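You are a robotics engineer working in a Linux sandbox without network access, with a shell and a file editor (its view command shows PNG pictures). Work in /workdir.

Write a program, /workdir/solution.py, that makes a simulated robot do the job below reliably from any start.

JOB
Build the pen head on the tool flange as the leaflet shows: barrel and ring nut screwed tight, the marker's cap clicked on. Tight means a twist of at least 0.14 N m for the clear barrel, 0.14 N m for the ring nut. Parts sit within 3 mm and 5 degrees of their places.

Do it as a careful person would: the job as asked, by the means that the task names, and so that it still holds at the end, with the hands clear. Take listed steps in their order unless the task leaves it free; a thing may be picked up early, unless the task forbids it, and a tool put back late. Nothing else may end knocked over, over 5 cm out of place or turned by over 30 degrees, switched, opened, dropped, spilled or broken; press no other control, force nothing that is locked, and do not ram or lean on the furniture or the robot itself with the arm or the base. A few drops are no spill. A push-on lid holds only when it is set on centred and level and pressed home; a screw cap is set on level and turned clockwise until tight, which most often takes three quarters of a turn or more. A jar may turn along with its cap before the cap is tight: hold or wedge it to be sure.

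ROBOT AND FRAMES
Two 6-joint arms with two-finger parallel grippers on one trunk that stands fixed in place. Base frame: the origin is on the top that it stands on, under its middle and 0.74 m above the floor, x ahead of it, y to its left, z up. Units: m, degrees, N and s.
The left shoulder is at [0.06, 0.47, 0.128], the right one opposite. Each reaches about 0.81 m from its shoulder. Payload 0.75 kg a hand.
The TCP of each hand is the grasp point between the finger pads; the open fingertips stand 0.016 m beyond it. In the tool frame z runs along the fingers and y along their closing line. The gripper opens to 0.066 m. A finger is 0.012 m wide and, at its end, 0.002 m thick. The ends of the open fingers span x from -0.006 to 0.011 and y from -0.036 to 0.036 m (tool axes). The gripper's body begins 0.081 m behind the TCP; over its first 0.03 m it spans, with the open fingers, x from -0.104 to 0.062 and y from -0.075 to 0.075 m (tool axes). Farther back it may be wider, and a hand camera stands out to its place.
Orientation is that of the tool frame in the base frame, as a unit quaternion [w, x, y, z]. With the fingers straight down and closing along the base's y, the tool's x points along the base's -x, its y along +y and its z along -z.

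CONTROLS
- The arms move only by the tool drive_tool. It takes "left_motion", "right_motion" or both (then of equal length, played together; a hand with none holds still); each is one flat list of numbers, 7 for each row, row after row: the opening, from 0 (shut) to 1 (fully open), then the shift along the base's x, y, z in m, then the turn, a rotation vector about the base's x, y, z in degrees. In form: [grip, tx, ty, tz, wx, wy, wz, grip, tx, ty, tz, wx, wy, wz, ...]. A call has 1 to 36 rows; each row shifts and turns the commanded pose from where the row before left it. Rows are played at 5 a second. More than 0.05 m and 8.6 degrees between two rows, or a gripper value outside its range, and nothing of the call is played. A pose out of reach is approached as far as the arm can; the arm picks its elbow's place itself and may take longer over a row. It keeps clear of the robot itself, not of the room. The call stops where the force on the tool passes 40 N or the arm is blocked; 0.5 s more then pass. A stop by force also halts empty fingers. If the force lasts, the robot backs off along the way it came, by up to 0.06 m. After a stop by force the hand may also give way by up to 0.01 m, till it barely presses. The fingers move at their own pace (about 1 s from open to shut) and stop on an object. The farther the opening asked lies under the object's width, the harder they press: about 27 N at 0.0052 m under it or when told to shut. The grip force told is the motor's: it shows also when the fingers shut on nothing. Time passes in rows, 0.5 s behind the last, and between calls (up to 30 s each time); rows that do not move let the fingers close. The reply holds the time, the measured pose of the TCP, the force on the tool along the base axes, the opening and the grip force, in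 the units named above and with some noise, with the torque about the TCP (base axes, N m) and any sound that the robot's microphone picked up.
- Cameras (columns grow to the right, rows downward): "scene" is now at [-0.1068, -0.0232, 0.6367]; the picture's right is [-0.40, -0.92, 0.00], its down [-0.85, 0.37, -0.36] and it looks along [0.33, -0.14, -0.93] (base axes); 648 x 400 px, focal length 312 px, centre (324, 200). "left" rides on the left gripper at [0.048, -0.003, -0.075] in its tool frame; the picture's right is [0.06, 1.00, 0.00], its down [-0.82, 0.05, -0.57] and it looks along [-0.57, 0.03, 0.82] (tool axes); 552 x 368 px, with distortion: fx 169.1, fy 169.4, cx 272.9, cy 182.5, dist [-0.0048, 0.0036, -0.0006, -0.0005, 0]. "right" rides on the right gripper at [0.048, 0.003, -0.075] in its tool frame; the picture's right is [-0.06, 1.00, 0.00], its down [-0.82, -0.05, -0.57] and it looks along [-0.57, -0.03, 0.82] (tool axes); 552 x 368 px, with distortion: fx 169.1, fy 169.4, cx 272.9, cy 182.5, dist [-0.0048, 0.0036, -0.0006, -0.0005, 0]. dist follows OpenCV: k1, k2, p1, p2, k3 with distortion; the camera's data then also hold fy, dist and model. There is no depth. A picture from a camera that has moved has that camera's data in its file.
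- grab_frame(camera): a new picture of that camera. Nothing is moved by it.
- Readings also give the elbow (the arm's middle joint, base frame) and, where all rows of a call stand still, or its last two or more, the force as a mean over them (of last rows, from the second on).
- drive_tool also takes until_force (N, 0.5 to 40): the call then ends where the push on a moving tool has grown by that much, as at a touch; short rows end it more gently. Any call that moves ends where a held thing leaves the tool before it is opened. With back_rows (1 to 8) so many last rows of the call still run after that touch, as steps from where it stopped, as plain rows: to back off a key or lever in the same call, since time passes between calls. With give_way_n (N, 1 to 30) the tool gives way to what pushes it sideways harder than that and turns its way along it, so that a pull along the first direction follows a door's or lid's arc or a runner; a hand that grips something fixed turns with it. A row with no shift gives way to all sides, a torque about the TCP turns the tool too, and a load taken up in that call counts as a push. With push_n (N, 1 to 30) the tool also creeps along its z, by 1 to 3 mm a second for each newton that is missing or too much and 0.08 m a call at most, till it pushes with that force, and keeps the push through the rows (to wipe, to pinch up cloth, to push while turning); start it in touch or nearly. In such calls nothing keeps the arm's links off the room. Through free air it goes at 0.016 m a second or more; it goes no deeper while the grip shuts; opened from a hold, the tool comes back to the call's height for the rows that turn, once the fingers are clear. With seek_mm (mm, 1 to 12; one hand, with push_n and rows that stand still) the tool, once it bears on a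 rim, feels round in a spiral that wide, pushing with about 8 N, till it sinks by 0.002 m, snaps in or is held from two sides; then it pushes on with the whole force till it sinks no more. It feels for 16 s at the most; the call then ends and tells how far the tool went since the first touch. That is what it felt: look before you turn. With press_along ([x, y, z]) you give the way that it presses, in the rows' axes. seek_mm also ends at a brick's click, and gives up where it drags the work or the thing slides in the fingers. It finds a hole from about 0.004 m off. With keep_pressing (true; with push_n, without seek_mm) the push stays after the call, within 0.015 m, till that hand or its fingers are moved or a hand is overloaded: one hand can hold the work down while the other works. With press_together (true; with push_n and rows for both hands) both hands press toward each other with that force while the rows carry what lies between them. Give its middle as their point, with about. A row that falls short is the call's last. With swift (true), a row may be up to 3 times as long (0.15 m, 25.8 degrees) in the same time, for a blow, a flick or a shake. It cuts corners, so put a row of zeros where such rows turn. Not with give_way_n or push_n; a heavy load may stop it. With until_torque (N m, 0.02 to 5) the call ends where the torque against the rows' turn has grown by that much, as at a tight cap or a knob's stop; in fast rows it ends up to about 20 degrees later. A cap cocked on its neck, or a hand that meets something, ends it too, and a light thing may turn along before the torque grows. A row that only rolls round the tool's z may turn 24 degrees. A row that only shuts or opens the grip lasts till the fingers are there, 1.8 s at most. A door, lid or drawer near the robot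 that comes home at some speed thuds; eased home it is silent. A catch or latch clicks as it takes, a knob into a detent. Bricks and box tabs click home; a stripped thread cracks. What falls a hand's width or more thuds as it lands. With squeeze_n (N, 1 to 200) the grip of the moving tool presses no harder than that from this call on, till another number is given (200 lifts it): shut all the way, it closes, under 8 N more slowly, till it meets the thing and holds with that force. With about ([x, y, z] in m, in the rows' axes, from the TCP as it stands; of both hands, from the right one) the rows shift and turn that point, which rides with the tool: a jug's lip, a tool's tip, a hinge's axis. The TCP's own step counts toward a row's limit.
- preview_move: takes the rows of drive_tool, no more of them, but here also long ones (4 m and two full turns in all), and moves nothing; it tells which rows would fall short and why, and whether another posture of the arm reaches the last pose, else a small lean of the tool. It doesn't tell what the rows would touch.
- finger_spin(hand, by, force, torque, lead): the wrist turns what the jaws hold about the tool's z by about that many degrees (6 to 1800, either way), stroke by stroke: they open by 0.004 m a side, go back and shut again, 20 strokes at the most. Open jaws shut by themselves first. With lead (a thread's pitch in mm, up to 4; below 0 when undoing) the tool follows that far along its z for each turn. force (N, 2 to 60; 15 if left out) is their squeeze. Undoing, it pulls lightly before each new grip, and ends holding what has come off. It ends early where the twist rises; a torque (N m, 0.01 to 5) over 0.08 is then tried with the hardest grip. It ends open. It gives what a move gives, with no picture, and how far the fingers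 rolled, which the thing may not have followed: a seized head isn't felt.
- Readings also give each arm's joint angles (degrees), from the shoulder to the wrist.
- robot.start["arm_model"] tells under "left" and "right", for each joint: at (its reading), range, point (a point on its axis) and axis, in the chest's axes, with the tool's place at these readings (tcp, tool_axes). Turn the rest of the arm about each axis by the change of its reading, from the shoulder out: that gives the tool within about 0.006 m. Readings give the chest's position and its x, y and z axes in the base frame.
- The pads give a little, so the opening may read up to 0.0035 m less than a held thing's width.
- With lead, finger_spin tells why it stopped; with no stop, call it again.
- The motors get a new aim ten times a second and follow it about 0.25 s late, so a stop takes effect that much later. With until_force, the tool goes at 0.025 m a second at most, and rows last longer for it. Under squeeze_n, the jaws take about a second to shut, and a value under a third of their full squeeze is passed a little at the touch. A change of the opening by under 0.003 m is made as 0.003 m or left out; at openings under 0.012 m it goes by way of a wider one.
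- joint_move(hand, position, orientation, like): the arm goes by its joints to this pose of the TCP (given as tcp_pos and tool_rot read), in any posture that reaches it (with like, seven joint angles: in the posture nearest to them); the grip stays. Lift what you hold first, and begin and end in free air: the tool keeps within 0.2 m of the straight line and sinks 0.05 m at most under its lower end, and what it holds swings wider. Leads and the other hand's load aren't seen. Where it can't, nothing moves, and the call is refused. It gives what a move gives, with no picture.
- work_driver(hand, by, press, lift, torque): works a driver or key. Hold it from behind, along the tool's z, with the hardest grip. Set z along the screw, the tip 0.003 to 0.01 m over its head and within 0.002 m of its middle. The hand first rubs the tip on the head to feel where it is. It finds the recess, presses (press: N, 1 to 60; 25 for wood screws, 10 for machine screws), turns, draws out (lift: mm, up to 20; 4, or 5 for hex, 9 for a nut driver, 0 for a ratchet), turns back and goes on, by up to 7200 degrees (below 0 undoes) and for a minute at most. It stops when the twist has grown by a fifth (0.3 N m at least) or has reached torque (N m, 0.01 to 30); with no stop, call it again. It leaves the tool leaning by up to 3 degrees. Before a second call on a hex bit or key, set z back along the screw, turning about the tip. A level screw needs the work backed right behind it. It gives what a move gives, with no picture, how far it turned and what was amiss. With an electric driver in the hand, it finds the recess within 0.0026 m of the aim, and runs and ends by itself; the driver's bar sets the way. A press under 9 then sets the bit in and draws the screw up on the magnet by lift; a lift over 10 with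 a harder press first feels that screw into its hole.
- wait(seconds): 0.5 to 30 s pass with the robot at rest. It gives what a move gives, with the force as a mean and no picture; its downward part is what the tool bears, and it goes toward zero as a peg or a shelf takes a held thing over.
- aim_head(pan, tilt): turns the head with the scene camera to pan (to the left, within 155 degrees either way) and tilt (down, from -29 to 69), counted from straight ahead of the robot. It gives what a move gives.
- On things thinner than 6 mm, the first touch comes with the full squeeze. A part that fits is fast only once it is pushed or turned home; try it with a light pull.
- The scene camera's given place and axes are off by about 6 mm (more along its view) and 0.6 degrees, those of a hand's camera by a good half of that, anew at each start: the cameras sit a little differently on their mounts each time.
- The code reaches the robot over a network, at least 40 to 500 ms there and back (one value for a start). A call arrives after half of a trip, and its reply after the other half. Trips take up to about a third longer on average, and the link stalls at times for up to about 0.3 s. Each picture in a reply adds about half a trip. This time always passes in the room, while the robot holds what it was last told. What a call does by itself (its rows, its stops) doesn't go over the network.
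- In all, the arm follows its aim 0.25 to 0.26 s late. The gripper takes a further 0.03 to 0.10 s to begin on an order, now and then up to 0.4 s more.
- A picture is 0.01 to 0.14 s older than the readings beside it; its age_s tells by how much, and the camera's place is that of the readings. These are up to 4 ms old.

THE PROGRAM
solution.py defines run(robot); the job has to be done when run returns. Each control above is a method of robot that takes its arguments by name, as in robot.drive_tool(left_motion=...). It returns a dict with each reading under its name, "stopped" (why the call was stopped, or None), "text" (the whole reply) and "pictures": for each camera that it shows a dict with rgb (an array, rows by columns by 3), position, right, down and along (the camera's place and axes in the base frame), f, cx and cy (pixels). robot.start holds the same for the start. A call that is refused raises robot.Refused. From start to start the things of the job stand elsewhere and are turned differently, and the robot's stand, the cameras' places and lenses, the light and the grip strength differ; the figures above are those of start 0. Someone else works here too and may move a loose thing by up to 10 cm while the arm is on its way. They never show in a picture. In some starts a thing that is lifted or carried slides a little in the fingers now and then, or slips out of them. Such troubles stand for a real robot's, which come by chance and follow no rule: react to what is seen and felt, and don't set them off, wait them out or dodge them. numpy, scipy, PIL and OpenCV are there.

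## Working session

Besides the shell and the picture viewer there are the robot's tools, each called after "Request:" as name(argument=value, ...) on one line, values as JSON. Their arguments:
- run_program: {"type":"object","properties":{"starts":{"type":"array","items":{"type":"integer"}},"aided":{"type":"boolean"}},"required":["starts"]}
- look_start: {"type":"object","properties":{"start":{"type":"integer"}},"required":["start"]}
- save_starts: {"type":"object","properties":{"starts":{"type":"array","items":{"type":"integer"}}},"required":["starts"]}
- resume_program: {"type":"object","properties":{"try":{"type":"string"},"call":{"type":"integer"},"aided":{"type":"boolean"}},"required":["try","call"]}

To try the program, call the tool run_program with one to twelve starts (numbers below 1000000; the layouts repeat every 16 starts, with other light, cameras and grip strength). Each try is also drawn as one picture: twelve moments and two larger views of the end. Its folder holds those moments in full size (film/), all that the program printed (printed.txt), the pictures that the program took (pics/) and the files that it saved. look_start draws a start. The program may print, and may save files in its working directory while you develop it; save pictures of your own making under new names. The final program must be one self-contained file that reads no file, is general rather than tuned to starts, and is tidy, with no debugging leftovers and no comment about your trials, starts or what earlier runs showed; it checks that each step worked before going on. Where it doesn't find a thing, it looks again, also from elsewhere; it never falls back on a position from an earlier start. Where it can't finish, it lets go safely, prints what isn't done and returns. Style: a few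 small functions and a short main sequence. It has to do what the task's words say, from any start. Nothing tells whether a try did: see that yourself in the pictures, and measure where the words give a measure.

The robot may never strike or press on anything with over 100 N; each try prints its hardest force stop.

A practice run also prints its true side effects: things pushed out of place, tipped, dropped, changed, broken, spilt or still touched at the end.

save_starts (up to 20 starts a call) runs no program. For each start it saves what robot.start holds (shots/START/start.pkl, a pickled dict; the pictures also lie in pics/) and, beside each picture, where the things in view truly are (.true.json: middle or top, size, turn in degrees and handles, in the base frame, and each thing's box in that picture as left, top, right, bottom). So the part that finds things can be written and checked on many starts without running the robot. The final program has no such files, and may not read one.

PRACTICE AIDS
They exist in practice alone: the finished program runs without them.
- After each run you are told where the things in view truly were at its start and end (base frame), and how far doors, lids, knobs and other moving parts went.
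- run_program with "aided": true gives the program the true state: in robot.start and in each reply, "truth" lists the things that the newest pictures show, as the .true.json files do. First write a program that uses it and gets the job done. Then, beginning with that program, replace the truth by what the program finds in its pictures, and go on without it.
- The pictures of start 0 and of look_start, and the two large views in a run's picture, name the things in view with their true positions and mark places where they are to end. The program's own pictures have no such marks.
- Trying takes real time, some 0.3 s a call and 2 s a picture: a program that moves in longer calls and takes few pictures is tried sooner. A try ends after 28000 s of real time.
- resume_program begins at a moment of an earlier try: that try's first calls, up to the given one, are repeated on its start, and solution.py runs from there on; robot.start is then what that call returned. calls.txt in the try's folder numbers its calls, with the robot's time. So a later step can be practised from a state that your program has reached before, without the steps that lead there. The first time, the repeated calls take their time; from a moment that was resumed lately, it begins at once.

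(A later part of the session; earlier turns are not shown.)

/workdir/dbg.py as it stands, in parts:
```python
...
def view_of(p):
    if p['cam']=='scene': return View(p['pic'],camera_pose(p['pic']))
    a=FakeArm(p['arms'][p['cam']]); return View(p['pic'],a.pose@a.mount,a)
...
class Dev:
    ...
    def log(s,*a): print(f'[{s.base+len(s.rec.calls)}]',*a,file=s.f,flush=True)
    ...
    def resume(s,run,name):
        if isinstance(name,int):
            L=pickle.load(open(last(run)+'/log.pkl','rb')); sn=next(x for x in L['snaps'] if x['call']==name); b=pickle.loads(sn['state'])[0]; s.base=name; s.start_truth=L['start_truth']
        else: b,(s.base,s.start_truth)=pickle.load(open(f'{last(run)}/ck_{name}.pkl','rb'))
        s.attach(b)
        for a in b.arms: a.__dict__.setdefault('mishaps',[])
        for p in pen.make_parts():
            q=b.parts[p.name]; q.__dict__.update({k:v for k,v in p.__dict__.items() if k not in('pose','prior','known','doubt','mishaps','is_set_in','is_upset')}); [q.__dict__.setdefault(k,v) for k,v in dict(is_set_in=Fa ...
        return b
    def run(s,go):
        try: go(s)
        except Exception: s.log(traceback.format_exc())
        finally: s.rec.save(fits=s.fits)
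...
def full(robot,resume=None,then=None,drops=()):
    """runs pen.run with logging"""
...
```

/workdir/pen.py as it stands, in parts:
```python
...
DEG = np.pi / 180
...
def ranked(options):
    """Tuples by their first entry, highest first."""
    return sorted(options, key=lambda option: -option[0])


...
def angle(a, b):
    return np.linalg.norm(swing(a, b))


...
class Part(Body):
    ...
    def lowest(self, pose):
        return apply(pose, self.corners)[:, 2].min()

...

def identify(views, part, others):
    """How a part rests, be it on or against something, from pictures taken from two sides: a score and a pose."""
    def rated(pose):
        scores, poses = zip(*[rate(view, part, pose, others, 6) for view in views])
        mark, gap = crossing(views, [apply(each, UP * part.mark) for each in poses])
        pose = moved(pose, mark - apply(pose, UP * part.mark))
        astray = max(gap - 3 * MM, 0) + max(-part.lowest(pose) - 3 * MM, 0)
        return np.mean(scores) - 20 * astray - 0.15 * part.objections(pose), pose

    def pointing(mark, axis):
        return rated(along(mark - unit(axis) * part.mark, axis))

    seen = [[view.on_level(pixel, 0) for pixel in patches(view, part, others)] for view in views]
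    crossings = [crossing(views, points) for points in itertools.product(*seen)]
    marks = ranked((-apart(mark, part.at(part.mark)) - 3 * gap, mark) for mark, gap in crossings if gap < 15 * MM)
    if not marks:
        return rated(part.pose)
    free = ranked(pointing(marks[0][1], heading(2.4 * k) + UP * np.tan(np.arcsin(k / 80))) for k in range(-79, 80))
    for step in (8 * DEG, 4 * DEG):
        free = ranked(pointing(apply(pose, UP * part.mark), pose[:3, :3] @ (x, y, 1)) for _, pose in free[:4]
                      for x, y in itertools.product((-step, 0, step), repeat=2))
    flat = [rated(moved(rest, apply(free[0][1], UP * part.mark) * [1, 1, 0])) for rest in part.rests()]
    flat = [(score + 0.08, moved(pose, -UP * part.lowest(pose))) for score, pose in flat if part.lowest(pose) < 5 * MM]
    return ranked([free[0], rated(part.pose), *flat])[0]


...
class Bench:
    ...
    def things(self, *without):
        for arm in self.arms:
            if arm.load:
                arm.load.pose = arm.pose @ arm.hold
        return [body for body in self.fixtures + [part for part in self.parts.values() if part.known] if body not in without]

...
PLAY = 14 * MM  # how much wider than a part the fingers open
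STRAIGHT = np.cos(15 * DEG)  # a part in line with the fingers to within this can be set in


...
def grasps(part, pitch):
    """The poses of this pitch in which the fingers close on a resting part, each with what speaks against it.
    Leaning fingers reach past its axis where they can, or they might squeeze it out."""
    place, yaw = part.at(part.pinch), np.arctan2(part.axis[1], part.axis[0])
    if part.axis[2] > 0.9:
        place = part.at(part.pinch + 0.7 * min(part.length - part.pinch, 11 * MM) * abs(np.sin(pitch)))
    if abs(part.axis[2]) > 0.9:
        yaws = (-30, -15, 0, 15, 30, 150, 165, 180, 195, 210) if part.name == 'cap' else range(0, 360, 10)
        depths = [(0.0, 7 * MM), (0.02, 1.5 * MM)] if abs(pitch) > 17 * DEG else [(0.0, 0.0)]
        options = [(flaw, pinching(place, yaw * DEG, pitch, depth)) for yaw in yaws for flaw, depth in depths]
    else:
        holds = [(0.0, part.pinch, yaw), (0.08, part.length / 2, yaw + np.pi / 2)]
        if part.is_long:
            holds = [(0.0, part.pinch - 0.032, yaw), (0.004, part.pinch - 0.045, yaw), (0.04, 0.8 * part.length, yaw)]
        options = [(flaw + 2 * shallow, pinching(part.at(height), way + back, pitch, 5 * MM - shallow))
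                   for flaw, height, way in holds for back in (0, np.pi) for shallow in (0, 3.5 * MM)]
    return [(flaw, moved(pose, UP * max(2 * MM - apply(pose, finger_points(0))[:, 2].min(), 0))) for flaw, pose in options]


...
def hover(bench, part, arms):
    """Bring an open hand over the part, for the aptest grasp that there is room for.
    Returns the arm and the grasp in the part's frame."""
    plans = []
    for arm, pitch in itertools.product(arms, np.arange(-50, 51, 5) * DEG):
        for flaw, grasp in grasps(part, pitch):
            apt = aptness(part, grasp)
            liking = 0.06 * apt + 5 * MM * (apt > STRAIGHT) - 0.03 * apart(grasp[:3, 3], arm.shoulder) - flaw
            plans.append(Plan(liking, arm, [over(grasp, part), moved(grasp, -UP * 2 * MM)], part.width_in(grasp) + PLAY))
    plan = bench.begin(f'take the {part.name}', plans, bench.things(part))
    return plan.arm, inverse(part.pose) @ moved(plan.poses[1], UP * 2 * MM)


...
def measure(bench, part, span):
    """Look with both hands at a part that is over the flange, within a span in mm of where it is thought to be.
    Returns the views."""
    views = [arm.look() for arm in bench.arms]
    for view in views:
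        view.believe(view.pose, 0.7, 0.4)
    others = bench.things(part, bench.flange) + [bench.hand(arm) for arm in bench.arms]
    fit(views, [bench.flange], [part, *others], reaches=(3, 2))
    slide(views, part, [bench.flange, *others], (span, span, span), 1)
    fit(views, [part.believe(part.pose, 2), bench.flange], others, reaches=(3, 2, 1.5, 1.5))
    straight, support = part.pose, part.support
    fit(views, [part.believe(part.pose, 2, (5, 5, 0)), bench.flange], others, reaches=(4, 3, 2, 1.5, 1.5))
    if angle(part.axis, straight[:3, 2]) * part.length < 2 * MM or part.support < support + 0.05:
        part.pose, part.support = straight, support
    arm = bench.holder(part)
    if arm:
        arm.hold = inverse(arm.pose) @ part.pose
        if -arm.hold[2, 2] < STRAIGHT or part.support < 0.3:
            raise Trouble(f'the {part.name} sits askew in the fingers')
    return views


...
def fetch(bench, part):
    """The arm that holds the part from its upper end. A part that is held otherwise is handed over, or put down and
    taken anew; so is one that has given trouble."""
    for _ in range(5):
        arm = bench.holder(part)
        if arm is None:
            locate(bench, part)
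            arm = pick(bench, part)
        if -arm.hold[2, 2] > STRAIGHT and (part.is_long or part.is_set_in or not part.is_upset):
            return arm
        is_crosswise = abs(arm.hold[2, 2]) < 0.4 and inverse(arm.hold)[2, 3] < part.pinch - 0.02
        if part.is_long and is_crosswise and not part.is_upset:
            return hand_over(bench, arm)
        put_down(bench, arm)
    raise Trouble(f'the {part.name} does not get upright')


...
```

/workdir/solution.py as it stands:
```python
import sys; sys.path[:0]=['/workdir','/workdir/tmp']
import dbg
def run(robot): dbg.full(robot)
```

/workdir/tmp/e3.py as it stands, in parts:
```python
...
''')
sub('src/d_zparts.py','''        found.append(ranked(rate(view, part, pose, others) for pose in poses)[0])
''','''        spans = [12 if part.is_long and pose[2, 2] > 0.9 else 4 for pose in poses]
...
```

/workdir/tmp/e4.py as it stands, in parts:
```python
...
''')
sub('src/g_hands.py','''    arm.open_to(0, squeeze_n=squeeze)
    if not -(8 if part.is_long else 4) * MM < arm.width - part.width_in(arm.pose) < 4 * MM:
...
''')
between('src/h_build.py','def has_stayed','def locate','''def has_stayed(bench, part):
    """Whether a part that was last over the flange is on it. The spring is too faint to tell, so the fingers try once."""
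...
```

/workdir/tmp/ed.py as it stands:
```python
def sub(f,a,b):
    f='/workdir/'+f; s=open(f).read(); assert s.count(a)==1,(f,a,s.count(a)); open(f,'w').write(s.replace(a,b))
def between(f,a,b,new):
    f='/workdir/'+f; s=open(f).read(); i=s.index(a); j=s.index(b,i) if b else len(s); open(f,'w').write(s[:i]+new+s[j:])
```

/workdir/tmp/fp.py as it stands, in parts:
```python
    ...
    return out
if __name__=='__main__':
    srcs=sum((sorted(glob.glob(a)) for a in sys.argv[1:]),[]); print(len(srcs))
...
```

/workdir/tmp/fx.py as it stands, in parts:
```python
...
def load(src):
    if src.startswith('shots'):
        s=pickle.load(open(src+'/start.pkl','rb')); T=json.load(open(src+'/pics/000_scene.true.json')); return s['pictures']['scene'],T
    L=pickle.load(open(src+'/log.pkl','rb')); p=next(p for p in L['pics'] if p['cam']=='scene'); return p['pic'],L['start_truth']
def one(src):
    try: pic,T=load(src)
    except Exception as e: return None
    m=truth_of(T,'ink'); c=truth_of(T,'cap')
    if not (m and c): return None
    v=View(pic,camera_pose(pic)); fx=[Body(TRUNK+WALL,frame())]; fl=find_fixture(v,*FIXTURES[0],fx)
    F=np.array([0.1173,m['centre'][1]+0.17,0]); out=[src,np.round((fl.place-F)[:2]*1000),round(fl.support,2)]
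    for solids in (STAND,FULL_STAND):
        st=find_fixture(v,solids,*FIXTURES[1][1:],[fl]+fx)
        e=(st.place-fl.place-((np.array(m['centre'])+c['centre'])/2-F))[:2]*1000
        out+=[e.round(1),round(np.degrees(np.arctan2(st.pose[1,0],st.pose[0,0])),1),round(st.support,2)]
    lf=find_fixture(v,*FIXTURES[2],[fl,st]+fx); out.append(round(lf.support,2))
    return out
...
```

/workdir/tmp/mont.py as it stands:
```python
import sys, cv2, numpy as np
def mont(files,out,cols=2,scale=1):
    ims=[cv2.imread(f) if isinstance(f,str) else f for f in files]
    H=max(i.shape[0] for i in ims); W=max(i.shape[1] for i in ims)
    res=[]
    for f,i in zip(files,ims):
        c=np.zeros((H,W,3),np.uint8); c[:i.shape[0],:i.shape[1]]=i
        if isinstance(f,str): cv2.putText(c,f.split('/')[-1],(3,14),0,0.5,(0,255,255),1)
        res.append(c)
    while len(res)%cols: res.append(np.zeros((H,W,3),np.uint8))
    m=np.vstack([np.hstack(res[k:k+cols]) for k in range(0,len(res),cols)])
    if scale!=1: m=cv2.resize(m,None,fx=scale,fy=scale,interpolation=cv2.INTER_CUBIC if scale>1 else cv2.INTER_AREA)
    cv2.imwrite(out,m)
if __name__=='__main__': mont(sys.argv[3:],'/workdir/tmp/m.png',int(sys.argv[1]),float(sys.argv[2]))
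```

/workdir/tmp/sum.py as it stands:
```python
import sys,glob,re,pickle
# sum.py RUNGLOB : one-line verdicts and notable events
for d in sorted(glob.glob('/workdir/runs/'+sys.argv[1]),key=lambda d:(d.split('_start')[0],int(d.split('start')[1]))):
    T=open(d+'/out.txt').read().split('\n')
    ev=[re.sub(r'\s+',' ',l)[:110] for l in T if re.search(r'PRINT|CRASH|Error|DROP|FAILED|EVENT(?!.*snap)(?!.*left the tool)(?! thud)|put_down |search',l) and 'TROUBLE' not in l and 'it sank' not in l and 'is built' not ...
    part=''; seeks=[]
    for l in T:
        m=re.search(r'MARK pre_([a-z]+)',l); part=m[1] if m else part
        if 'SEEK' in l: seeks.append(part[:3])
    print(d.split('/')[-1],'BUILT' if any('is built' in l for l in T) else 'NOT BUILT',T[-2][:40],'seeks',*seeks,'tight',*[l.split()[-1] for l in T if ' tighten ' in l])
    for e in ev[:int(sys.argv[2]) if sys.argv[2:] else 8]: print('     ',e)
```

Request:
run_program(starts=[603,606,601,619,617,635], aided=true)

```text
start 603: the program ran to its end; ended at 1164 s after 713 calls; force stops 0; side effects: none; picture: runs/055_start603/film.png
truly, at the start (base frame, m): long spring middle [0.023, 0.102, 0.012], turned 55.0 degrees; brass plunger middle [0.048, 0.261, 0.012], turned -1.0 degrees; purple ink marker middle [0.147, -0.2, 0.068], turned -90.0 degrees; guide bush middle [-0.028, -0.084, 0.008], turned -31.0 degrees; clear barrel middle [0.111, 0.109, 0.017], turned 160.0 degrees; ring nut middle [0.053, -0.167, 0.01], turned 40.0 degrees; purple marker cap middle [0.148, -0.26, 0.057], turned -90.0 degrees; leaflet middle [0.339, -0.085, 0.133], turned -91.0 degrees
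truly, at the end (base frame, m): long spring middle [0.117, -0.03, 0.044], turned -63.0 degrees; brass plunger middle [0.117, -0.03, 0.068], turned -2.0 degrees; purple ink marker middle [0.117, -0.03, 0.126], turned -143.0 degrees; clear barrel middle [0.117, -0.03, 0.072], turned -171.0 degrees; ring nut middle [0.117, -0.03, 0.125], turned -19.0 degrees; purple marker cap middle [0.118, -0.03, 0.179], turned -90.0 degrees; leaflet middle [0.339, -0.085, 0.133], turned -91.0 degrees; light switch rocker middle [0.435, -0.63, 0.403], turned to 7.0 degrees (shut -7.0, open 7.0)
truly, parts that move: light switch rocker turns from -7 (shut) to 7 (open) degrees: 7 at the start, 7 to 7 on the way, 7 at the end
The pen head is built.

start 606: the program ran to its end; ended at 1079 s after 897 calls; force stops 0; side effects: none; picture: runs/055_start606/film.png
truly, at the start (base frame, m): long spring middle [0.105, -0.066, 0.012], turned 74.0 degrees; brass plunger middle [0.002, 0.33, 0.012], turned -180.0 degrees; purple ink marker middle [0.147, -0.15, 0.068], turned -90.0 degrees; guide bush middle [-0.023, -0.243, 0.008], turned -23.0 degrees; clear barrel middle [0.095, 0.154, 0.017], turned 130.0 degrees; ring nut middle [0.278, -0.219, 0.01], turned 47.0 degrees; purple marker cap middle [0.148, -0.21, 0.057], turned -90.0 degrees
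truly, at the end (base frame, m): long spring middle [0.117, 0.02, 0.044], turned -4.0 degrees; brass plunger middle [0.117, 0.021, 0.068], turned -109.0 degrees; purple ink marker middle [0.117, 0.02, 0.126], turned -134.0 degrees; clear barrel middle [0.117, 0.02, 0.072], turned -17.0 degrees; ring nut middle [0.117, 0.02, 0.125], turned 135.0 degrees; purple marker cap middle [0.118, 0.02, 0.179], turned -89.0 degrees; leaflet middle [0.29, 0.067, 0.133], turned -90.0 degrees; light switch rocker middle [0.435, -0.58, 0.403], turned to 7.0 degrees (shut -7.0, open 7.0)
truly, parts that move: light switch rocker turns from -7 (shut) to 7 (open) degrees: 7 at the start, 7 to 7 on the way, 7 at the end
The pen head is built.

start 601: the program ran to its end; ended at 1512 s after 998 calls; force stops 0; side effects: none; picture: runs/055_start601/film.png
truly, at the start (base frame, m): long spring middle [0.135, 0.184, 0.012], turned -130.0 degrees; brass plunger middle [0.088, 0.107, 0.012], turned 111.0 degrees; purple ink marker middle [0.147, -0.2, 0.068], turned -90.0 degrees; guide bush middle [0.158, 0.081, 0.008], turned 36.0 degrees; clear barrel middle [0.088, -0.15, 0.017], turned -65.0 degrees; ring nut middle [0.108, -0.358, 0.01], turned 6.0 degrees; purple marker cap middle [0.148, -0.26, 0.057], turned -90.0 degrees
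truly, at the end (base frame, m): long spring middle [0.117, -0.03, 0.044], turned -116.0 degrees; brass plunger middle [0.117, -0.029, 0.068], turned 167.0 degrees; purple ink marker middle [0.118, -0.03, 0.126], turned -132.0 degrees; clear barrel middle [0.117, -0.03, 0.072], turned -12.0 degrees; ring nut middle [0.117, -0.03, 0.125], turned -33.0 degrees; purple marker cap middle [0.119, -0.03, 0.179], turned -89.0 degrees; leaflet middle [0.348, -0.01, 0.133], turned -89.0 degrees; light switch rocker middle [0.435, -0.63, 0.403], turned to 7.0 degrees (shut -7.0, open 7.0)
truly, parts that move: light switch rocker turns from -7 (shut) to 7 (open) degrees: 7 at the start, 7 to 7 on the way, 7 at the end
The pen head is built.

start 619: the program ran to its end; ended at 1330 s after 787 calls; force stops 0; side effects: none; picture: runs/055_start619/film.png
truly, at the start (base frame, m): long spring middle [0.023, 0.102, 0.012], turned 55.0 degrees; brass plunger middle [0.049, 0.261, 0.012], turned -1.0 degrees; purple ink marker middle [0.147, -0.2, 0.068], turned -90.0 degrees; guide bush middle [-0.028, -0.084, 0.008], turned -31.0 degrees; clear barrel middle [0.111, 0.109, 0.017], turned 160.0 degrees; ring nut middle [0.052, -0.167, 0.01], turned 40.0 degrees; purple marker cap middle [0.148, -0.26, 0.057], turned -90.0 degrees; leaflet middle [0.339, -0.085, 0.133], turned -91.0 degrees
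truly, at the end (base frame, m): long spring middle [0.117, -0.03, 0.044], turned 119.0 degrees; brass plunger middle [0.117, -0.03, 0.068], turned 60.0 degrees; purple ink marker middle [0.117, -0.031, 0.126], turned -145.0 degrees; clear barrel middle [0.117, -0.03, 0.072], turned -70.0 degrees; ring nut middle [0.117, -0.03, 0.125], turned -20.0 degrees; purple marker cap middle [0.118, -0.031, 0.179], turned -90.0 degrees; leaflet middle [0.339, -0.085, 0.133], turned -91.0 degrees; light switch rocker middle [0.435, -0.63, 0.403], turned to 7.0 degrees (shut -7.0, open 7.0)
truly, parts that move: light switch rocker turns from -7 (shut) to 7 (open) degrees: 7 at the start, 7 to 7 on the way, 7 at the end
The pen head is built.

start 617: the program ran to its end; ended at 1629 s after 1072 calls; force stops 0; side effects: none; picture: runs/055_start617/film.png
truly, at the start (base frame, m): long spring middle [0.135, 0.184, 0.012], turned -130.0 degrees; brass plunger middle [0.088, 0.107, 0.012], turned 111.0 degrees; purple ink marker middle [0.147, -0.2, 0.068], turned -90.0 degrees; guide bush middle [0.158, 0.081, 0.008], turned 36.0 degrees; clear barrel middle [0.088, -0.15, 0.017], turned -65.0 degrees; ring nut middle [0.108, -0.358, 0.01], turned 6.0 degrees; purple marker cap middle [0.148, -0.26, 0.057], turned -90.0 degrees; leaflet middle [0.348, -0.01, 0.133], turned -89.0 degrees
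truly, at the end (base frame, m): long spring middle [0.117, -0.03, 0.044], turned -91.0 degrees; brass plunger middle [0.117, -0.029, 0.068], turned 167.0 degrees; purple ink marker middle [0.117, -0.03, 0.126], turned -130.0 degrees; clear barrel middle [0.117, -0.03, 0.072], turned -6.0 degrees; ring nut middle [0.117, -0.03, 0.125], turned -5.0 degrees; purple marker cap middle [0.118, -0.03, 0.179], turned -120.0 degrees; leaflet middle [0.348, -0.01, 0.133], turned -89.0 degrees; light switch rocker middle [0.435, -0.63, 0.403], turned to 7.0 degrees (shut -7.0, open 7.0)
truly, parts that move: light switch rocker turns from -7 (shut) to 7 (open) degrees: 7 at the start, 7 to 7 on the way, 7 at the end
The pen head is built.

start 635: the program ran to its end; ended at 1379 s after 794 calls; force stops 0; side effects: none; picture: runs/055_start635/film.png
truly, at the start (base frame, m): long spring middle [0.023, 0.102, 0.012], turned 55.0 degrees; brass plunger middle [0.049, 0.261, 0.012], turned -1.0 degrees; purple ink marker middle [0.147, -0.2, 0.068], turned -90.0 degrees; guide bush middle [-0.028, -0.084, 0.008], turned -31.0 degrees; clear barrel middle [0.111, 0.109, 0.017], turned 160.0 degrees; ring nut middle [0.052, -0.167, 0.01], turned 40.0 degrees; purple marker cap middle [0.148, -0.26, 0.057], turned -90.0 degrees; leaflet middle [0.339, -0.085, 0.133], turned -91.0 degrees
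truly, at the end (base frame, m): long spring middle [0.117, -0.03, 0.044], turned -120.0 degrees; brass plunger middle [0.118, -0.03, 0.068], turned 58.0 degrees; purple ink marker middle [0.117, -0.03, 0.126], turned -131.0 degrees; clear barrel middle [0.117, -0.03, 0.072], turned 2.0 degrees; ring nut middle [0.117, -0.03, 0.125], turned -21.0 degrees; purple marker cap middle [0.118, -0.03, 0.179], turned -90.0 degrees; leaflet middle [0.339, -0.085, 0.133], turned -91.0 degrees; light switch rocker middle [0.435, -0.63, 0.403], turned to 7.0 degrees (shut -7.0, open 7.0)
truly, parts that move: light switch rocker turns from -7 (shut) to 7 (open) degrees: 7 at the start, 7 to 7 on the way, 7 at the end
The pen head is built.
```

```bash
cd /workdir && cp old/solution_048.py solution.py; python tmp/sum.py '055*' 10; for r in 603 619 635; do echo == $r; awk '/MARK pre_bush/{f=1} /MARK pre_nut/{f=0} f' runs/055_start$r/out.txt | grep -E 'begin (take|put|set)|close_on|examine|fit.* bush' | head -14 | cut -c1-120; done; for r in 601 617; do echo == $r;  awk '/MARK pre_nut/{f=1} /MARK pre_cap/{f=0} f' runs/055_start$r/out.txt | grep -E 'begin (take|put)|examine'| cut -c1-120; done
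```

```text
055_start601 BUILT [998] END real 822s cpu 171s seeks spr mar tight 0.47 0.43
      [40] PRINT Setback: the spring is no longer where it was seen.
      [761] put_down right
055_start603 BUILT [713] END real 660s cpu 135s seeks tight 0.39 0.23
      [414] put_down right
055_start606 BUILT [897] END real 681s cpu 154s seeks tight 0.41 0.35
      [93] PRINT Setback: the plunger is no longer where it was seen.
055_start617 BUILT [1072] END real 877s cpu 178s seeks tight 0.44 0.25
      [83] PRINT Setback: the plunger is no longer where it was seen.
      [797] PRINT Setback: the nut sits askew in the fingers.
      [804] put_down right
055_start619 BUILT [787] END real 757s cpu 176s seeks spr mar tight 0.35 0.42
      [40] PRINT Setback: the spring is no longer where it was seen.
      [89] put_down left
      [470] put_down right
055_start635 BUILT [794] END real 777s cpu 181s seeks tight 0.37 0.22
      [48] PRINT Setback: the spring is no longer where it was seen.
      [103] put_down left
      [496] put_down right
== 603
[398]     begin take the bush: right n3 [-29. -90.  18.] yaw40 pitch-25
[399]   fit38 bush s1.00 [-144.3  -55.3    0.3] ax[0. 0.] T[-145.3  -54.    -0. ] t0
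[401]     begin take the bush: right n2 [-27. -88.  19.] yaw40 pitch-25
[403]   fit39 bush s1.00 [-144.   -54.9    0. ] ax[ 0. -0.] T[-145.3  -54.    -0. ] t0
[410]     close_on right w0.0277 F27.0
[416]     begin put the bush down: right n2 [  20. -231.   20.] yaw270 pitch-25
[445]     examine bush n9 [-101.4 -207.7    0.1] ax[0. 0.] z1.00 T[-103.3 -207.    -0.1] t0
[448]     begin take the bush: right n3 [  20. -235.   26.] yaw280 pitch-0
[449]   fit40 bush s0.81 [-101.7 -208.    -0.4] ax[ 0. -0.] T[-103.3 -207.    -0. ] t0
[451]     begin take the bush: right n2 [  20. -235.   25.] yaw280 pitch-0
[453]   fit41 bush s0.92 [-101.9 -208.1   -0.5] ax[ 0. -0.] T[-103.3 -207.    -0. ] t0
[457]     close_on right w0.0277 F26.9
[466]     begin set the bush in: right n5 [123. -28. 141.] yaw210 pitch-0
[470]   fit42 bush s0.87 [ -0.9   1.  200.9] ax[-0.3  0.7] T[ -0.3   0.9 203. ] t0 flange s0.96
== 619
[454]     begin take the bush: right n3 [-27. -90.  18.] yaw40 pitch-25
[455]   fit40 bush s1.00 [-145.6  -53.4   -0.3] ax[ 0. -0.] T[-145.3  -54.    -0. ] t0
[457]     begin take the bush: right n2 [-24. -88.  18.] yaw70 pitch-25
[459]   fit41 bush s1.00 [-145.6  -53.3   -0.2] ax[-0.  0.] T[-145.3  -54.    -0. ] t0
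[466]     close_on right w0.0274 F32.9
[472]     begin put the bush down: right n2 [  20. -231.   20.] yaw270 pitch-25
[505]     examine bush n9 [-104.3 -206.6    0.1] ax[0. 0.] z1.00 T[-104.3 -207.    -0.1] t0
[508]     begin take the bush: right n3 [  20. -234.   26.] yaw280 pitch-0
[509]   fit42 bush s0.86 [-104.  -207.5   -0.8] ax[ 0. -0.] T[-104.3 -207.    -0. ] t0
[511]     begin take the bush: right n2 [  20. -235.   25.] yaw280 pitch-0
[514]   fit43 bush s0.92 [-104.2 -207.1   -1.3] ax[ 0. -0.] T[-104.3 -207.    -0. ] t0
[518]     close_on right w0.0274 F33.1
[527]     begin set the bush in: right n5 [125. -29. 140.] yaw210 pitch-1
[531]   fit44 bush s0.84 [ -1.8   2.3 199.9] ax[0.1 0.2] T[ -1.3   3.  201. ] t1 flange s0.99
== 635
[478]     begin take the bush: right n3 [-28. -90.  18.] yaw40 pitch-25
[479]   fit43 bush s1.00 [-145.4  -55.1   -0.1] ax[0. 0.] T[-145.3  -54.    -0. ] t0
[481]     begin take the bush: right n2 [-27. -88.  18.] yaw40 pitch-25
[484]   fit44 bush s1.00 [-145.5  -54.5   -0.1] ax[0. 0.] T[-145.3  -54.    -0. ] t0
[490]     close_on right w0.0275 F33.5
[498]     begin put the bush down: right n2 [  20. -231.   20.] yaw270 pitch-25
[526]     examine bush n9 [-102.3 -208.3    0.1] ax[0. 0.] z1.00 T[-103.3 -208.    -0.1] t0
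[529]     begin take the bush: right n3 [  20. -235.   26.] yaw280 pitch-0
[530]   fit45 bush s0.83 [-102.5 -208.2   -0.3] ax[ 0. -0.] T[-103.3 -208.    -0. ] t0
[532]     begin take the bush: right n2 [  20. -235.   25.] yaw280 pitch-0
[536]   fit46 bush s0.95 [-102.9 -209.1   -0.3] ax[ 0. -0.] T[-103.3 -208.    -0. ] t0
[540]     close_on right w0.0275 F33.1
[549]     begin set the bush in: right n5 [124. -29. 140.] yaw210 pitch-0
[553]   fit47 bush s0.77 [  2.5   3.8 199.9] ax[-0.3  0.6] T[  2.7   2.9 202. ] t1 flange s0.97
== 601
[638]     begin take the nut: right n112 [ 119. -355.   25.] yaw250 pitch-15
[746]     begin take the nut: right n107 [ 118. -351.   24.] yaw250 pitch-15
[763]     begin put the nut down: right n2 [  60. -234.   26.] yaw270 pitch-15
[787]     examine nut n9 [ -65.5 -211.     0.8] ax[ 7.3 -4.3] z0.99 T[ -64.6 -210.2    0.1] t0
[790]     begin take the nut: right n3 [  61. -239.   25.] yaw270 pitch5
[793]     begin take the nut: right n2 [  60. -237.   23.] yaw270 pitch-0
== 617
[648]     begin take the nut: right n108 [ 119. -355.   25.] yaw250 pitch-15
[762]     begin take the nut: right n113 [ 117. -351.   25.] yaw250 pitch-15
[808]     begin put the nut down: right n4 [  53. -156.   26.] yaw330 pitch-22
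[837]     examine nut n9 [ -61.3 -134.7   -0.6] ax[-0.4 -0.4] z1.00 T[ -60.2 -133.9   -0. ] t0
[840]     begin take the nut: right n3 [  63. -161.   23.] yaw270 pitch-0
[843]     begin take the nut: right n2 [  63. -160.   23.] yaw270 pitch-0
```

```bash
cd /workdir && cat > tmp/fl.py <<'E'
import sys; sys.path[:0]=['/workdir']
from dbg import *
import multiprocessing as mp, inspect as I, re
src=I.getsource(pen.identify).replace("return ranked([free[0], rated(part.pose), *flat])[0]","return free[0],rated(part.pose),(ranked(flat)[0] if flat else None)").replace("def identify","def id2").replace("return rated(part.pose)\n    free","return None\n    free")
exec(src,pen.__dict__)
def one(run):
    out=[]
    try: L=pickle.load(open(run+'/log.pkl','rb'))
    except Exception: return out
    T=open(run+'/out.txt').read()
    ex=re.findall(r'\[(\d+)\] +examine (\w+) n(\d+) .*? z(-?[\d.]+) T.* t(\d+)',T)
    for call,name,n,z,t in ex:
        z,t=float(z),int(t); est=np.degrees(np.arccos(np.clip(z,-1,1)))
        if name in('barrel','marker'): continue
        flat=min(abs(t-k) for k in (0,90,180)+((65,) if name=='bush' else ()))<=2; estflat=min(abs(z-k) for k in (1,0,-1)+((0.42,) if name=='bush' else ()))<0.005
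        if flat and estflat: continue
        sn=next((s for s in L['snaps'] if s['fn']=='examine' and s['call']==int(call)-int(n)),None)
        if not sn: continue
        b,(part,)=pickle.loads(sn['state']); views=[view_of(p) for p in L['pics'][sn['pic']:sn['pic']+2]]
        r=pen.id2(views,part,b.things(part))
        if r and r[2]:
            out.append(f'{run[5:]} {call} {name} true t{t} free {r[0][0]:.2f} t{np.degrees(np.arccos(r[0][1][2,2])):.0f} low{part.lowest(r[0][1])*1000:.1f} prior {r[1][0]:.2f} t{np.degrees(np.arccos(r[1][1][2,2])):.0f} flat {r[2][0]:.2f} t{np.degrees(np.arccos(r[2][1][2,2])):.0f} gap {angle(r[0][1][:3,2],r[2][1][:3,2])/DEG:.0f}')
    return out
if __name__=='__main__':
    for r in mp.Pool(2).map(one,sum((sorted(glob.glob('runs/'+a)) for a in sys.argv[1:]),[]),1):
        for l in r: print(l)
E
export OMP_NUM_THREADS=1 OPENBLAS_NUM_THREADS=1; time timeout 550 python tmp/fl.py '04[2-7]*' '049_start601' '055*'
```

```text
042_start212 223 plunger true t90 free 1.12 t87 low-4.3 prior 0.98 t90 flat 1.07 t90 gap 3
042_start216 123 plunger true t90 free 0.91 t84 low-2.8 prior 0.71 t90 flat 0.83 t90 gap 9
042_start216 175 plunger true t169 free 0.84 t177 low-2.2 prior 0.23 t90 flat 0.83 t180 gap 3
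042_start216 227 plunger true t90 free 0.86 t91 low-3.0 prior 0.66 t90 flat 0.85 t90 gap 3
042_start220 212 plunger true t90 free 0.89 t89 low-0.6 prior 0.67 t90 flat 0.88 t90 gap 6
045_start227 197 plunger true t0 free 0.33 t22 low48.4 prior -0.43 t0 flat 0.08 t180 gap 158
045_start228 134 plunger true t90 free 1.02 t94 low-2.4 prior 0.93 t90 flat 1.02 t90 gap 5
045_start228 185 plunger true t90 free 1.06 t86 low-3.1 prior 0.96 t90 flat 1.05 t90 gap 5
049_start601 943 nut true t0 free 1.21 t8 low-1.8 prior 1.07 t0 flat 1.13 t0 gap 8
055_start601 787 nut true t0 free 1.15 t9 low-2.2 prior 1.08 t0 flat 1.15 t0 gap 9
real	0m30.854s
user	0m52.439s
sys	0m2.736s
```

```bash
cd /workdir && python - <<'E'
import sys; sys.path.insert(0,'tmp')
from ed import *
sub('src/g_hands.py',"STRAIGHT = np.cos(15 * DEG)  # a part in line with the fingers to within this can be set in\n","LEAN = 12.5 * DEG  # a part in line with the fingers to within this can be set in\n")
sub('src/g_hands.py',"if abs(pitch) > 17 * DEG else","if abs(pitch) > LEAN else")
sub('src/g_hands.py',"(apt > STRAIGHT)","(apt > np.cos(LEAN))")
sub('src/h_build.py',"if -arm.hold[2, 2] < STRAIGHT or","if -arm.hold[2, 2] < np.cos(1.3 * LEAN) or")
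sub('src/h_build.py',"if -arm.hold[2, 2] > STRAIGHT and","if -arm.hold[2, 2] > np.cos(LEAN) and")
sub('src/d_zparts.py',"flat = [(score + 0.08,","flat = [(score + 0.16,")
E
sh build.sh; grep -n STRAIGHT pen.py; cat > solution.py <<'E'
import sys; sys.path[:0]=['/workdir','/workdir/tmp']
import dbg
def run(robot): dbg.full(robot, drops='spring plunger bush nut cap'.split())
E
```

```text
(no output)
```

Request:
run_program(starts=[640,641,642,643,644,645,646,647], aided=true)

```text
start 640: the program ran to its end; ended at 1909 s after 1138 calls; force stops 0; side effects: ph plunger on the floor; picture: runs/056_start640/film.png
truly, at the start (base frame, m): long spring middle [0.098, 0.143, 0.012], turned 157.0 degrees; brass plunger middle [-0.004, 0.174, 0.012], turned -79.0 degrees; purple ink marker middle [0.147, -0.2, 0.068], turned -90.0 degrees; guide bush middle [0.03, -0.221, 0.008], turned 104.0 degrees; clear barrel middle [0.185, -0.08, 0.017], turned -49.0 degrees; ring nut middle [0.013, -0.129, 0.01], turned 75.0 degrees; purple marker cap middle [0.148, -0.26, 0.057], turned -90.0 degrees
truly, at the end (base frame, m): long spring middle [0.117, -0.031, 0.044], turned 4.0 degrees; brass plunger middle [-0.358, 0.236, -0.728], turned -88.0 degrees; purple ink marker middle [0.147, -0.2, 0.068], turned -90.0 degrees; guide bush middle [0.03, -0.221, 0.008], turned 104.0 degrees; clear barrel middle [0.185, -0.08, 0.017], turned -49.0 degrees; ring nut middle [0.013, -0.129, 0.01], turned 75.0 degrees; purple marker cap middle [0.148, -0.26, 0.057], turned -90.0 degrees; leaflet middle [0.342, -0.027, 0.133], turned -91.0 degrees
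truly, parts that move: light switch rocker turns from -7 (shut) to 7 (open) degrees: 7 at the start, 7 to 7 on the way, 7 at the end
Not fitted: plunger, barrel, marker, bush, nut, cap

start 641: the program ran to its end; ended at 1868 s after 1235 calls; force stops 0; side effects: none; picture: runs/056_start641/film.png
truly, at the start (base frame, m): long spring middle [0.079, -0.071, 0.012], turned -80.0 degrees; brass plunger middle [0.139, 0.134, 0.012], turned 120.0 degrees; purple ink marker middle [0.147, -0.15, 0.068], turned -90.0 degrees; guide bush middle [0.005, -0.121, 0.008], turned 152.0 degrees; clear barrel middle [0.18, -0.063, 0.017], turned 93.0 degrees; ring nut middle [0.181, -0.323, 0.01], turned 21.0 degrees; purple marker cap middle [0.148, -0.21, 0.057], turned -90.0 degrees; leaflet middle [0.345, 0.057, 0.133], turned -91.0 degrees
truly, at the end (base frame, m): long spring middle [0.117, 0.02, 0.044], turned 70.0 degrees; brass plunger middle [0.117, 0.02, 0.068], turned 85.0 degrees; purple ink marker middle [0.117, 0.02, 0.126], turned -135.0 degrees; clear barrel middle [0.117, 0.02, 0.072], turned -96.0 degrees; ring nut middle [0.117, 0.02, 0.125], turned -24.0 degrees; purple marker cap middle [0.118, 0.02, 0.179], turned -65.0 degrees; leaflet middle [0.345, 0.057, 0.133], turned -91.0 degrees; light switch rocker middle [0.435, -0.58, 0.403], turned to 7.0 degrees (shut -7.0, open 7.0)
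truly, parts that move: light switch rocker turns from -7 (shut) to 7 (open) degrees: 7 at the start, 7 to 7 on the way, 7 at the end
The pen head is built.

start 642: the program ran to its end; ended at 1603 s after 1125 calls; force stops 0; side effects: none; picture: runs/056_start642/film.png
truly, at the start (base frame, m): long spring middle [0.076, 0.318, 0.012], turned 145.0 degrees; brass plunger middle [0.147, 0.22, 0.012], turned -133.0 degrees; purple ink marker middle [0.147, -0.2, 0.068], turned -90.0 degrees; guide bush middle [0.068, -0.232, 0.008], turned -48.0 degrees; clear barrel middle [0.072, 0.184, 0.017], turned 60.0 degrees; ring nut middle [-0.007, -0.216, 0.01], turned -52.0 degrees; purple marker cap middle [0.148, -0.26, 0.057], turned -90.0 degrees; leaflet middle [0.31, -0.043, 0.133], turned -95.0 degrees
truly, at the end (base frame, m): long spring middle [0.117, -0.029, 0.044], turned -177.0 degrees; brass plunger middle [0.117, -0.029, 0.068], turned -122.0 degrees; purple ink marker middle [0.117, -0.03, 0.126], turned -132.0 degrees; clear barrel middle [0.117, -0.03, 0.072], turned -8.0 degrees; ring nut middle [0.117, -0.03, 0.125], turned -141.0 degrees; purple marker cap middle [0.118, -0.031, 0.179], turned -138.0 degrees; leaflet middle [0.31, -0.043, 0.133], turned -95.0 degrees; light switch rocker middle [0.435, -0.63, 0.403], turned to 7.0 degrees (shut -7.0, open 7.0)
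truly, parts that move: light switch rocker turns from -7 (shut) to 7 (open) degrees: 7 at the start, 7 to 7 on the way, 7 at the end
The pen head is built.

start 643: the program ran to its end; ended at 2535 s after 1663 calls; force stops 0; side effects: none; picture: runs/056_start643/film.png
truly, at the start (base frame, m): long spring middle [0.165, 0.144, 0.012], turned -50.0 degrees; brass plunger middle [0.074, 0.177, 0.012], turned -16.0 degrees; purple ink marker middle [0.147, -0.2, 0.068], turned -90.0 degrees; guide bush middle [0.16, -0.13, 0.008], turned -134.0 degrees; clear barrel middle [0.057, -0.162, 0.017], turned -147.0 degrees; ring nut middle [-0.033, -0.19, 0.01], turned 11.0 degrees; purple marker cap middle [0.148, -0.26, 0.057], turned -90.0 degrees; leaflet middle [0.338, -0.03, 0.133], turned -90.0 degrees
truly, at the end (base frame, m): brass plunger middle [0.117, -0.029, 0.068], turned -43.0 degrees; purple ink marker middle [0.118, -0.029, 0.126], turned -130.0 degrees; guide bush middle [0.118, -0.03, 0.122], turned 133.0 degrees; clear barrel middle [0.117, -0.03, 0.072], turned 16.0 degrees; ring nut middle [0.117, -0.03, 0.125], turned -51.0 degrees; purple marker cap middle [0.117, -0.03, 0.179], turned 102.0 degrees; leaflet middle [0.338, -0.03, 0.133], turned -90.0 degrees
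truly, parts that move: light switch rocker turns from -7 (shut) to 7 (open) degrees: 7 at the start, 7 to 7 on the way, 7 at the end
The pen head is built.

start 644: the program ran to its end; ended at 2580 s after 2018 calls; force stops 0; side effects: none; picture: runs/056_start644/film.png
truly, at the start (base frame, m): long spring middle [0.086, -0.136, 0.012], turned 104.0 degrees; brass plunger middle [0.139, 0.176, 0.012], turned 139.0 degrees; purple ink marker middle [0.147, -0.2, 0.068], turned -90.0 degrees; guide bush middle [0.062, -0.274, 0.008], turned -143.0 degrees; clear barrel middle [0.046, 0.136, 0.017], turned -32.0 degrees; ring nut middle [0.064, -0.189, 0.01], turned 105.0 degrees; purple marker cap middle [0.148, -0.26, 0.057], turned -90.0 degrees; leaflet middle [0.293, 0.011, 0.133], turned -85.0 degrees
truly, at the end (base frame, m): long spring middle [0.117, -0.03, 0.044], turned -63.0 degrees; brass plunger middle [0.117, -0.03, 0.068], turned 107.0 degrees; purple ink marker middle [0.118, -0.03, 0.126], turned -131.0 degrees; clear barrel middle [0.117, -0.03, 0.072], turned -78.0 degrees; ring nut middle [0.117, -0.03, 0.125], turned 43.0 degrees; purple marker cap middle [0.119, -0.372, 0.007], turned -64.0 degrees; leaflet middle [0.293, 0.011, 0.133], turned -85.0 degrees
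truly, parts that move: light switch rocker turns from -7 (shut) to 7 (open) degrees: 7 at the start, 7 to 7 on the way, 7 at the end
Not fitted: cap

start 645: the program ran to its end; ended at 1772 s after 1009 calls; force stops 0; side effects: none; picture: runs/056_start645/film.png
truly, at the start (base frame, m): long spring middle [0.192, 0.109, 0.012], turned -17.0 degrees; brass plunger middle [0.039, 0.226, 0.012], turned 16.0 degrees; purple ink marker middle [0.147, -0.2, 0.068], turned -90.0 degrees; guide bush middle [0.198, -0.008, 0.008], turned -20.0 degrees; clear barrel middle [0.168, -0.094, 0.017], turned 17.0 degrees; ring nut middle [0.035, -0.188, 0.01], turned -69.0 degrees; purple marker cap middle [0.148, -0.26, 0.057], turned -90.0 degrees; leaflet middle [0.336, -0.04, 0.133], turned -91.0 degrees
truly, at the end (base frame, m): long spring middle [0.117, -0.03, 0.044], turned 75.0 degrees; brass plunger middle [-0.002, 0.046, 0.011], turned -15.0 degrees; purple ink marker middle [0.147, -0.2, 0.068], turned -90.0 degrees; guide bush middle [0.198, -0.008, 0.008], turned -20.0 degrees; clear barrel middle [0.168, -0.094, 0.017], turned 17.0 degrees; ring nut middle [0.035, -0.188, 0.01], turned -69.0 degrees; purple marker cap middle [0.148, -0.26, 0.057], turned -90.0 degrees; leaflet middle [0.336, -0.04, 0.133], turned -91.0 degrees
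truly, parts that move: light switch rocker turns from -7 (shut) to 7 (open) degrees: 7 at the start, 7 to 7 on the way, 7 at the end
Not fitted: plunger, barrel, marker, bush, nut, cap

start 646: the program ran to its end; ended at 2014 s after 1056 calls; force stops 0; side effects: ph plunger on the floor; picture: runs/056_start646/film.png
truly, at the start (base frame, m): long spring middle [0.054, 0.278, 0.012], turned 118.0 degrees; brass plunger middle [-0.056, 0.161, 0.012], turned 116.0 degrees; purple ink marker middle [0.147, -0.15, 0.068], turned -90.0 degrees; guide bush middle [0.013, -0.188, 0.008], turned -97.0 degrees; clear barrel middle [0.105, 0.093, 0.017], turned -8.0 degrees; ring nut middle [-0.014, -0.103, 0.01], turned -130.0 degrees; purple marker cap middle [0.148, -0.21, 0.057], turned -90.0 degrees; leaflet middle [0.312, -0.102, 0.133], turned -91.0 degrees
truly, at the end (base frame, m): 
truly, parts that move: light switch rocker turns from -7 (shut) to 7 (open) degrees: 7 at the start, 7 to 7 on the way, 7 at the end
Not fitted: plunger, barrel, marker, bush, nut, cap

start 647: the program ran to its end; ended at 1122 s after 616 calls; force stops 0; side effects: none; picture: runs/056_start647/film.png
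truly, at the start (base frame, m): long spring middle [0.19, -0.111, 0.012], turned 101.0 degrees; brass plunger middle [-0.045, -0.203, 0.012], turned -53.0 degrees; purple ink marker middle [0.147, -0.2, 0.068], turned -90.0 degrees; guide bush middle [0.164, 0.051, 0.008], turned 138.0 degrees; clear barrel middle [0.036, 0.162, 0.017], turned -52.0 degrees; ring nut middle [0.003, -0.125, 0.01], turned 60.0 degrees; purple marker cap middle [0.148, -0.26, 0.057], turned -90.0 degrees; leaflet middle [0.323, -0.016, 0.133], turned -90.0 degrees
truly, at the end (base frame, m): long spring middle [0.051, -0.24, 0.008], turned -89.0 degrees; brass plunger middle [-0.045, -0.203, 0.012], turned -53.0 degrees; purple ink marker middle [0.147, -0.2, 0.068], turned -90.0 degrees; guide bush middle [0.164, 0.051, 0.008], turned 138.0 degrees; clear barrel middle [0.036, 0.162, 0.017], turned -52.0 degrees; ring nut middle [0.003, -0.125, 0.01], turned 60.0 degrees; purple marker cap middle [0.148, -0.26, 0.057], turned -90.0 degrees; leaflet middle [0.323, -0.016, 0.133], turned -90.0 degrees
truly, parts that move: light switch rocker turns from -7 (shut) to 7 (open) degrees: 7 at the start, 7 to 7 on the way, 7 at the end
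Stopped: no free way for the right hand.
Not fitted: spring, plunger, barrel, marker, bush, nut, cap
```

```bash
cd /workdir && cp old/solution_048.py solution.py; for r in 640 646 645; do echo == $r; awk '/MARK pre_plunger/{f=1} f' runs/056_start$r/out.txt | grep -E 'DROP|PRINT|find plunger|examine|begin (take|put|set)|close_on|EVENT' | head -9 | cut -c1-130; done; echo == 647; grep -E 'DROP|PRINT|find spring|examine|begin (take|put|set)|close_on|EVENT|STALL' runs/056_start647/out.txt | uniq -f1 | head -40 | cut -c1-130
```

```text
== 640
[336]     find plunger [-121.5  207.4    0. ] ax[0. 0.] T[-121.3  204.    -0.1] t0
[339]     begin take the plunger: left n3 [ -2. 179.  27.] yaw80 pitch-0
[342]     begin take the plunger: left n2 [ -1. 176.  26.] yaw80 pitch-0
[353]     close_on left w0.0195 F32.9
[359]     DROP plunger [ -1. 173. 138.] yaw80 pitch0
[361] PRINT Setback: the plunger slipped out of the fingers.
[375]     find plunger NOT FOUND
[378]     find plunger [-8.9 11.2 43.9] ax[14.8 55.3] T[-478.4  254.4 -728. ] t0
[389]     examine plunger n9 [ -86.8 -102.2   14.6] ax[17.  54.2] z0.14 T[-478.9  254.6 -729.7] t0
== 646
[243]     find plunger [-171.2  158.3   10.4] ax[-14.8 -55.3] T[-170.2  152.6   12. ] t0
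[252]     examine plunger n9 [-173.8  142.3   -0. ] ax[0. 0.] z1.00 T[-173.3  141.    -0.1] t0
[255]     begin take the plunger: left n3 [-59. 159.  27.] yaw60 pitch-0
[258]     begin take the plunger: left n2 [-58. 160.  26.] yaw60 pitch-0
[268]     close_on left w0.0197 F33.0
[274]     DROP plunger [-59. 159. 140.] yaw60 pitch0
[276] PRINT Setback: the plunger slipped out of the fingers.
[291]     find plunger [-131.4 -122.8   30.4] ax[-14.8  55.3] T[-170.2  129.4   12. ] t0
[302] PRINT Setback: the plunger is not where it was seen.
== 645
[482]     find plunger [-78.7 259.4   0. ] ax[0. 0.] T[-78.3 256.   -0.1] t0
[485]     begin take the plunger: left n3 [ 42. 229.  27.] yaw80 pitch-0
[488]     begin take the plunger: left n2 [ 42. 226.  27.] yaw80 pitch-0
[496]     close_on left w0.02 F25.3
[502]     DROP plunger [82. 85. 90.] yaw118 pitch1
[504] PRINT Setback: the plunger slipped out of the fingers.
[520]     find plunger NOT FOUND
[523]     find plunger [-122.5   66.4   10.4] ax[14.8 55.3] T[-122.4   64.4   11. ] t90
[536]     examine plunger n11 [-124.2   61.8   10.4] ax[14.8 55.3] z0.00 T[-122.4   64.4   11. ] t90
== 647
[36]     find spring [ 74.  -83.5  -0. ] ax[0. 0.] T[ 72.7 -81.    0. ] t0
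[40]     begin take the spring: right n4 [ 198. -114.   28.] yaw230 pitch5
[43]     begin take the spring: right n2 [ 195. -113.   27.] yaw240 pitch5
[56]     close_on right w0.0154 F33.2
[63]     DROP spring [ 195. -113.  118.] yaw240 pitch5
[65] PRINT Setback: the spring slipped out of the fingers.
[80]     find spring [ 73.  -81.5  -0. ] ax[0. 0.] T[ 73.7 -80.    0. ] t0
[93]     examine spring n13 [ 71.8 -82.   24. ] ax[ 0. -0.] z-1.00 T[ 73.7 -80.   24. ] t0
[97]     begin take the spring: right n4 [ 194. -106.   17.] yaw280 pitch-35
[100]     begin take the spring: right n2 [ 194. -105.   18.] yaw290 pitch-20
[114]     close_on right w0.0157 F33.6
[122]     begin put the spring down: right n4 [  48. -240.   20.] yaw180 pitch50
[139]     find spring [ -77.6 -218.2    8.1] ax[49.6 28.6] T[ -76.7 -216.     8. ] t90
[148]     examine spring n9 [ -80.6 -210.     8.1] ax[57.3  0. ] z0.00 T[ -78.3 -210.     8. ] t90
[151]     begin take the spring: right n3 [  55. -241.   19.] yaw0 pitch10
[154]     begin take the spring: right n2 [  54. -239.   19.] yaw359 pitch10
[156] PRINT Setback: the spring is no longer where it was seen.
[175]     find spring [-217.2  421.8    8.1] ax[ 0.  57.3] T[ -66.3 -222.     8. ] t90
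[187] PRINT Setback: the spring is not where it was seen.
[190]     find spring [  32.8 -423.2    8.1] ax[ 0.  57.3] T[ -66.3 -222.     8. ] t90
[233]     examine spring n43 [  30.2 -422.2    8.1] ax[ 0.  57.3] z0.00 T[ -66.3 -222.     8. ] t90
[233] PRINT Setback: no room to take the spring.
[236]     find spring NOT FOUND
[239]     find spring [-54.3  -9.7  20.3] ax[ 0.  57.3] T[ -66.3 -222.     8. ] t90
[249]     examine spring n8 [-42.7   4.3   8.1] ax[49.6 28.6] z0.00 T[ -76.7 -216.     8. ] t90
[249] PRINT Setback: no room to take the spring.
[252]     find spring [-216.2  341.8    8.1] ax[ 0.  57.3] T[ -66.3 -222.     8. ] t90
[261] PRINT Setback: the spring is not where it was seen.
[264]     find spring NOT FOUND
[270]     find spring [ 32.8 446.4   8.1] ax[28.6 49.6] T[ -72.3 -220.4    8. ] t90
[286]     examine spring n14 [ 40.4 458.    8.1] ax[ 0.  57.3] z0.00 T[ -66.3 -222.     8. ] t90
[330] PRINT Setback: no room to take the spring.
[333]     find spring NOT FOUND
[336]     find spring [-216.2    6.8    8.1] ax[ 0.  57.3] T[ -66.3 -222.     8. ] t90
[348] PRINT Setback: the spring is not where it was seen.
[351]     find spring [-217.2  390.8    8.1] ax[ 0.  57.3] T[ -66.3 -222.     8. ] t90
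[365] PRINT Setback: the spring is not where it was seen.
[368]     find spring NOT FOUND
[377]     find spring [-216.2 -265.2    8.1] ax[ 0.  57.3] T[ -66.3 -222.     8. ] t90
[388] PRINT Setback: the spring is not where it was seen.
```

```bash
cd /workdir && cat tmp/slips.py; python tmp/slips.py 2>&1 | tail -30 | cut -c1-200
```

```text
import sys,glob,pickle,os,numpy as np
sys.path[:0]=['/workdir']; import pen
np.set_printoptions(suppress=True,precision=0)
n=0
for d in sorted(sum([glob.glob('runs/'+g) for g in sys.argv[1:]],[])):
    if not os.path.exists(d+'/out.txt'): continue
    T=open(d+'/out.txt').read()
    if 'DROP' in T or 'survey' not in T: continue
    n+=1
    for l in T.split('\n'):
        if 'PRINT' in l and 'slipped' in l:
            L=pickle.load(open(d+'/log.pkl','rb')); c=int(l[1:l.index(']')]); name=l.split('the ')[1].split()[0]; k,a,r,tag=L['calls'][c-1]
            h='left' if 'left_motion' in a else 'right'; rows=np.reshape(a[h+'_motion'],(-1,7))
            t=[x for p in L['pics'] if p['call']>c for x in (p['truth'] or []) if ('ink' if name=='marker' else name) in x['name']][:1]
            print(d[5:],c,name,tag,len(rows),'rows',rows[:,1:4].sum(0)*1000,(r['stopped'] or '')[11:17],'at',np.array(r[h+'_tcp_pos'])*1000,'->',t and (np.array(t[0]['centre'])*1000,t[0]['tilt']))
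print(n,'runs')
0 runs
```

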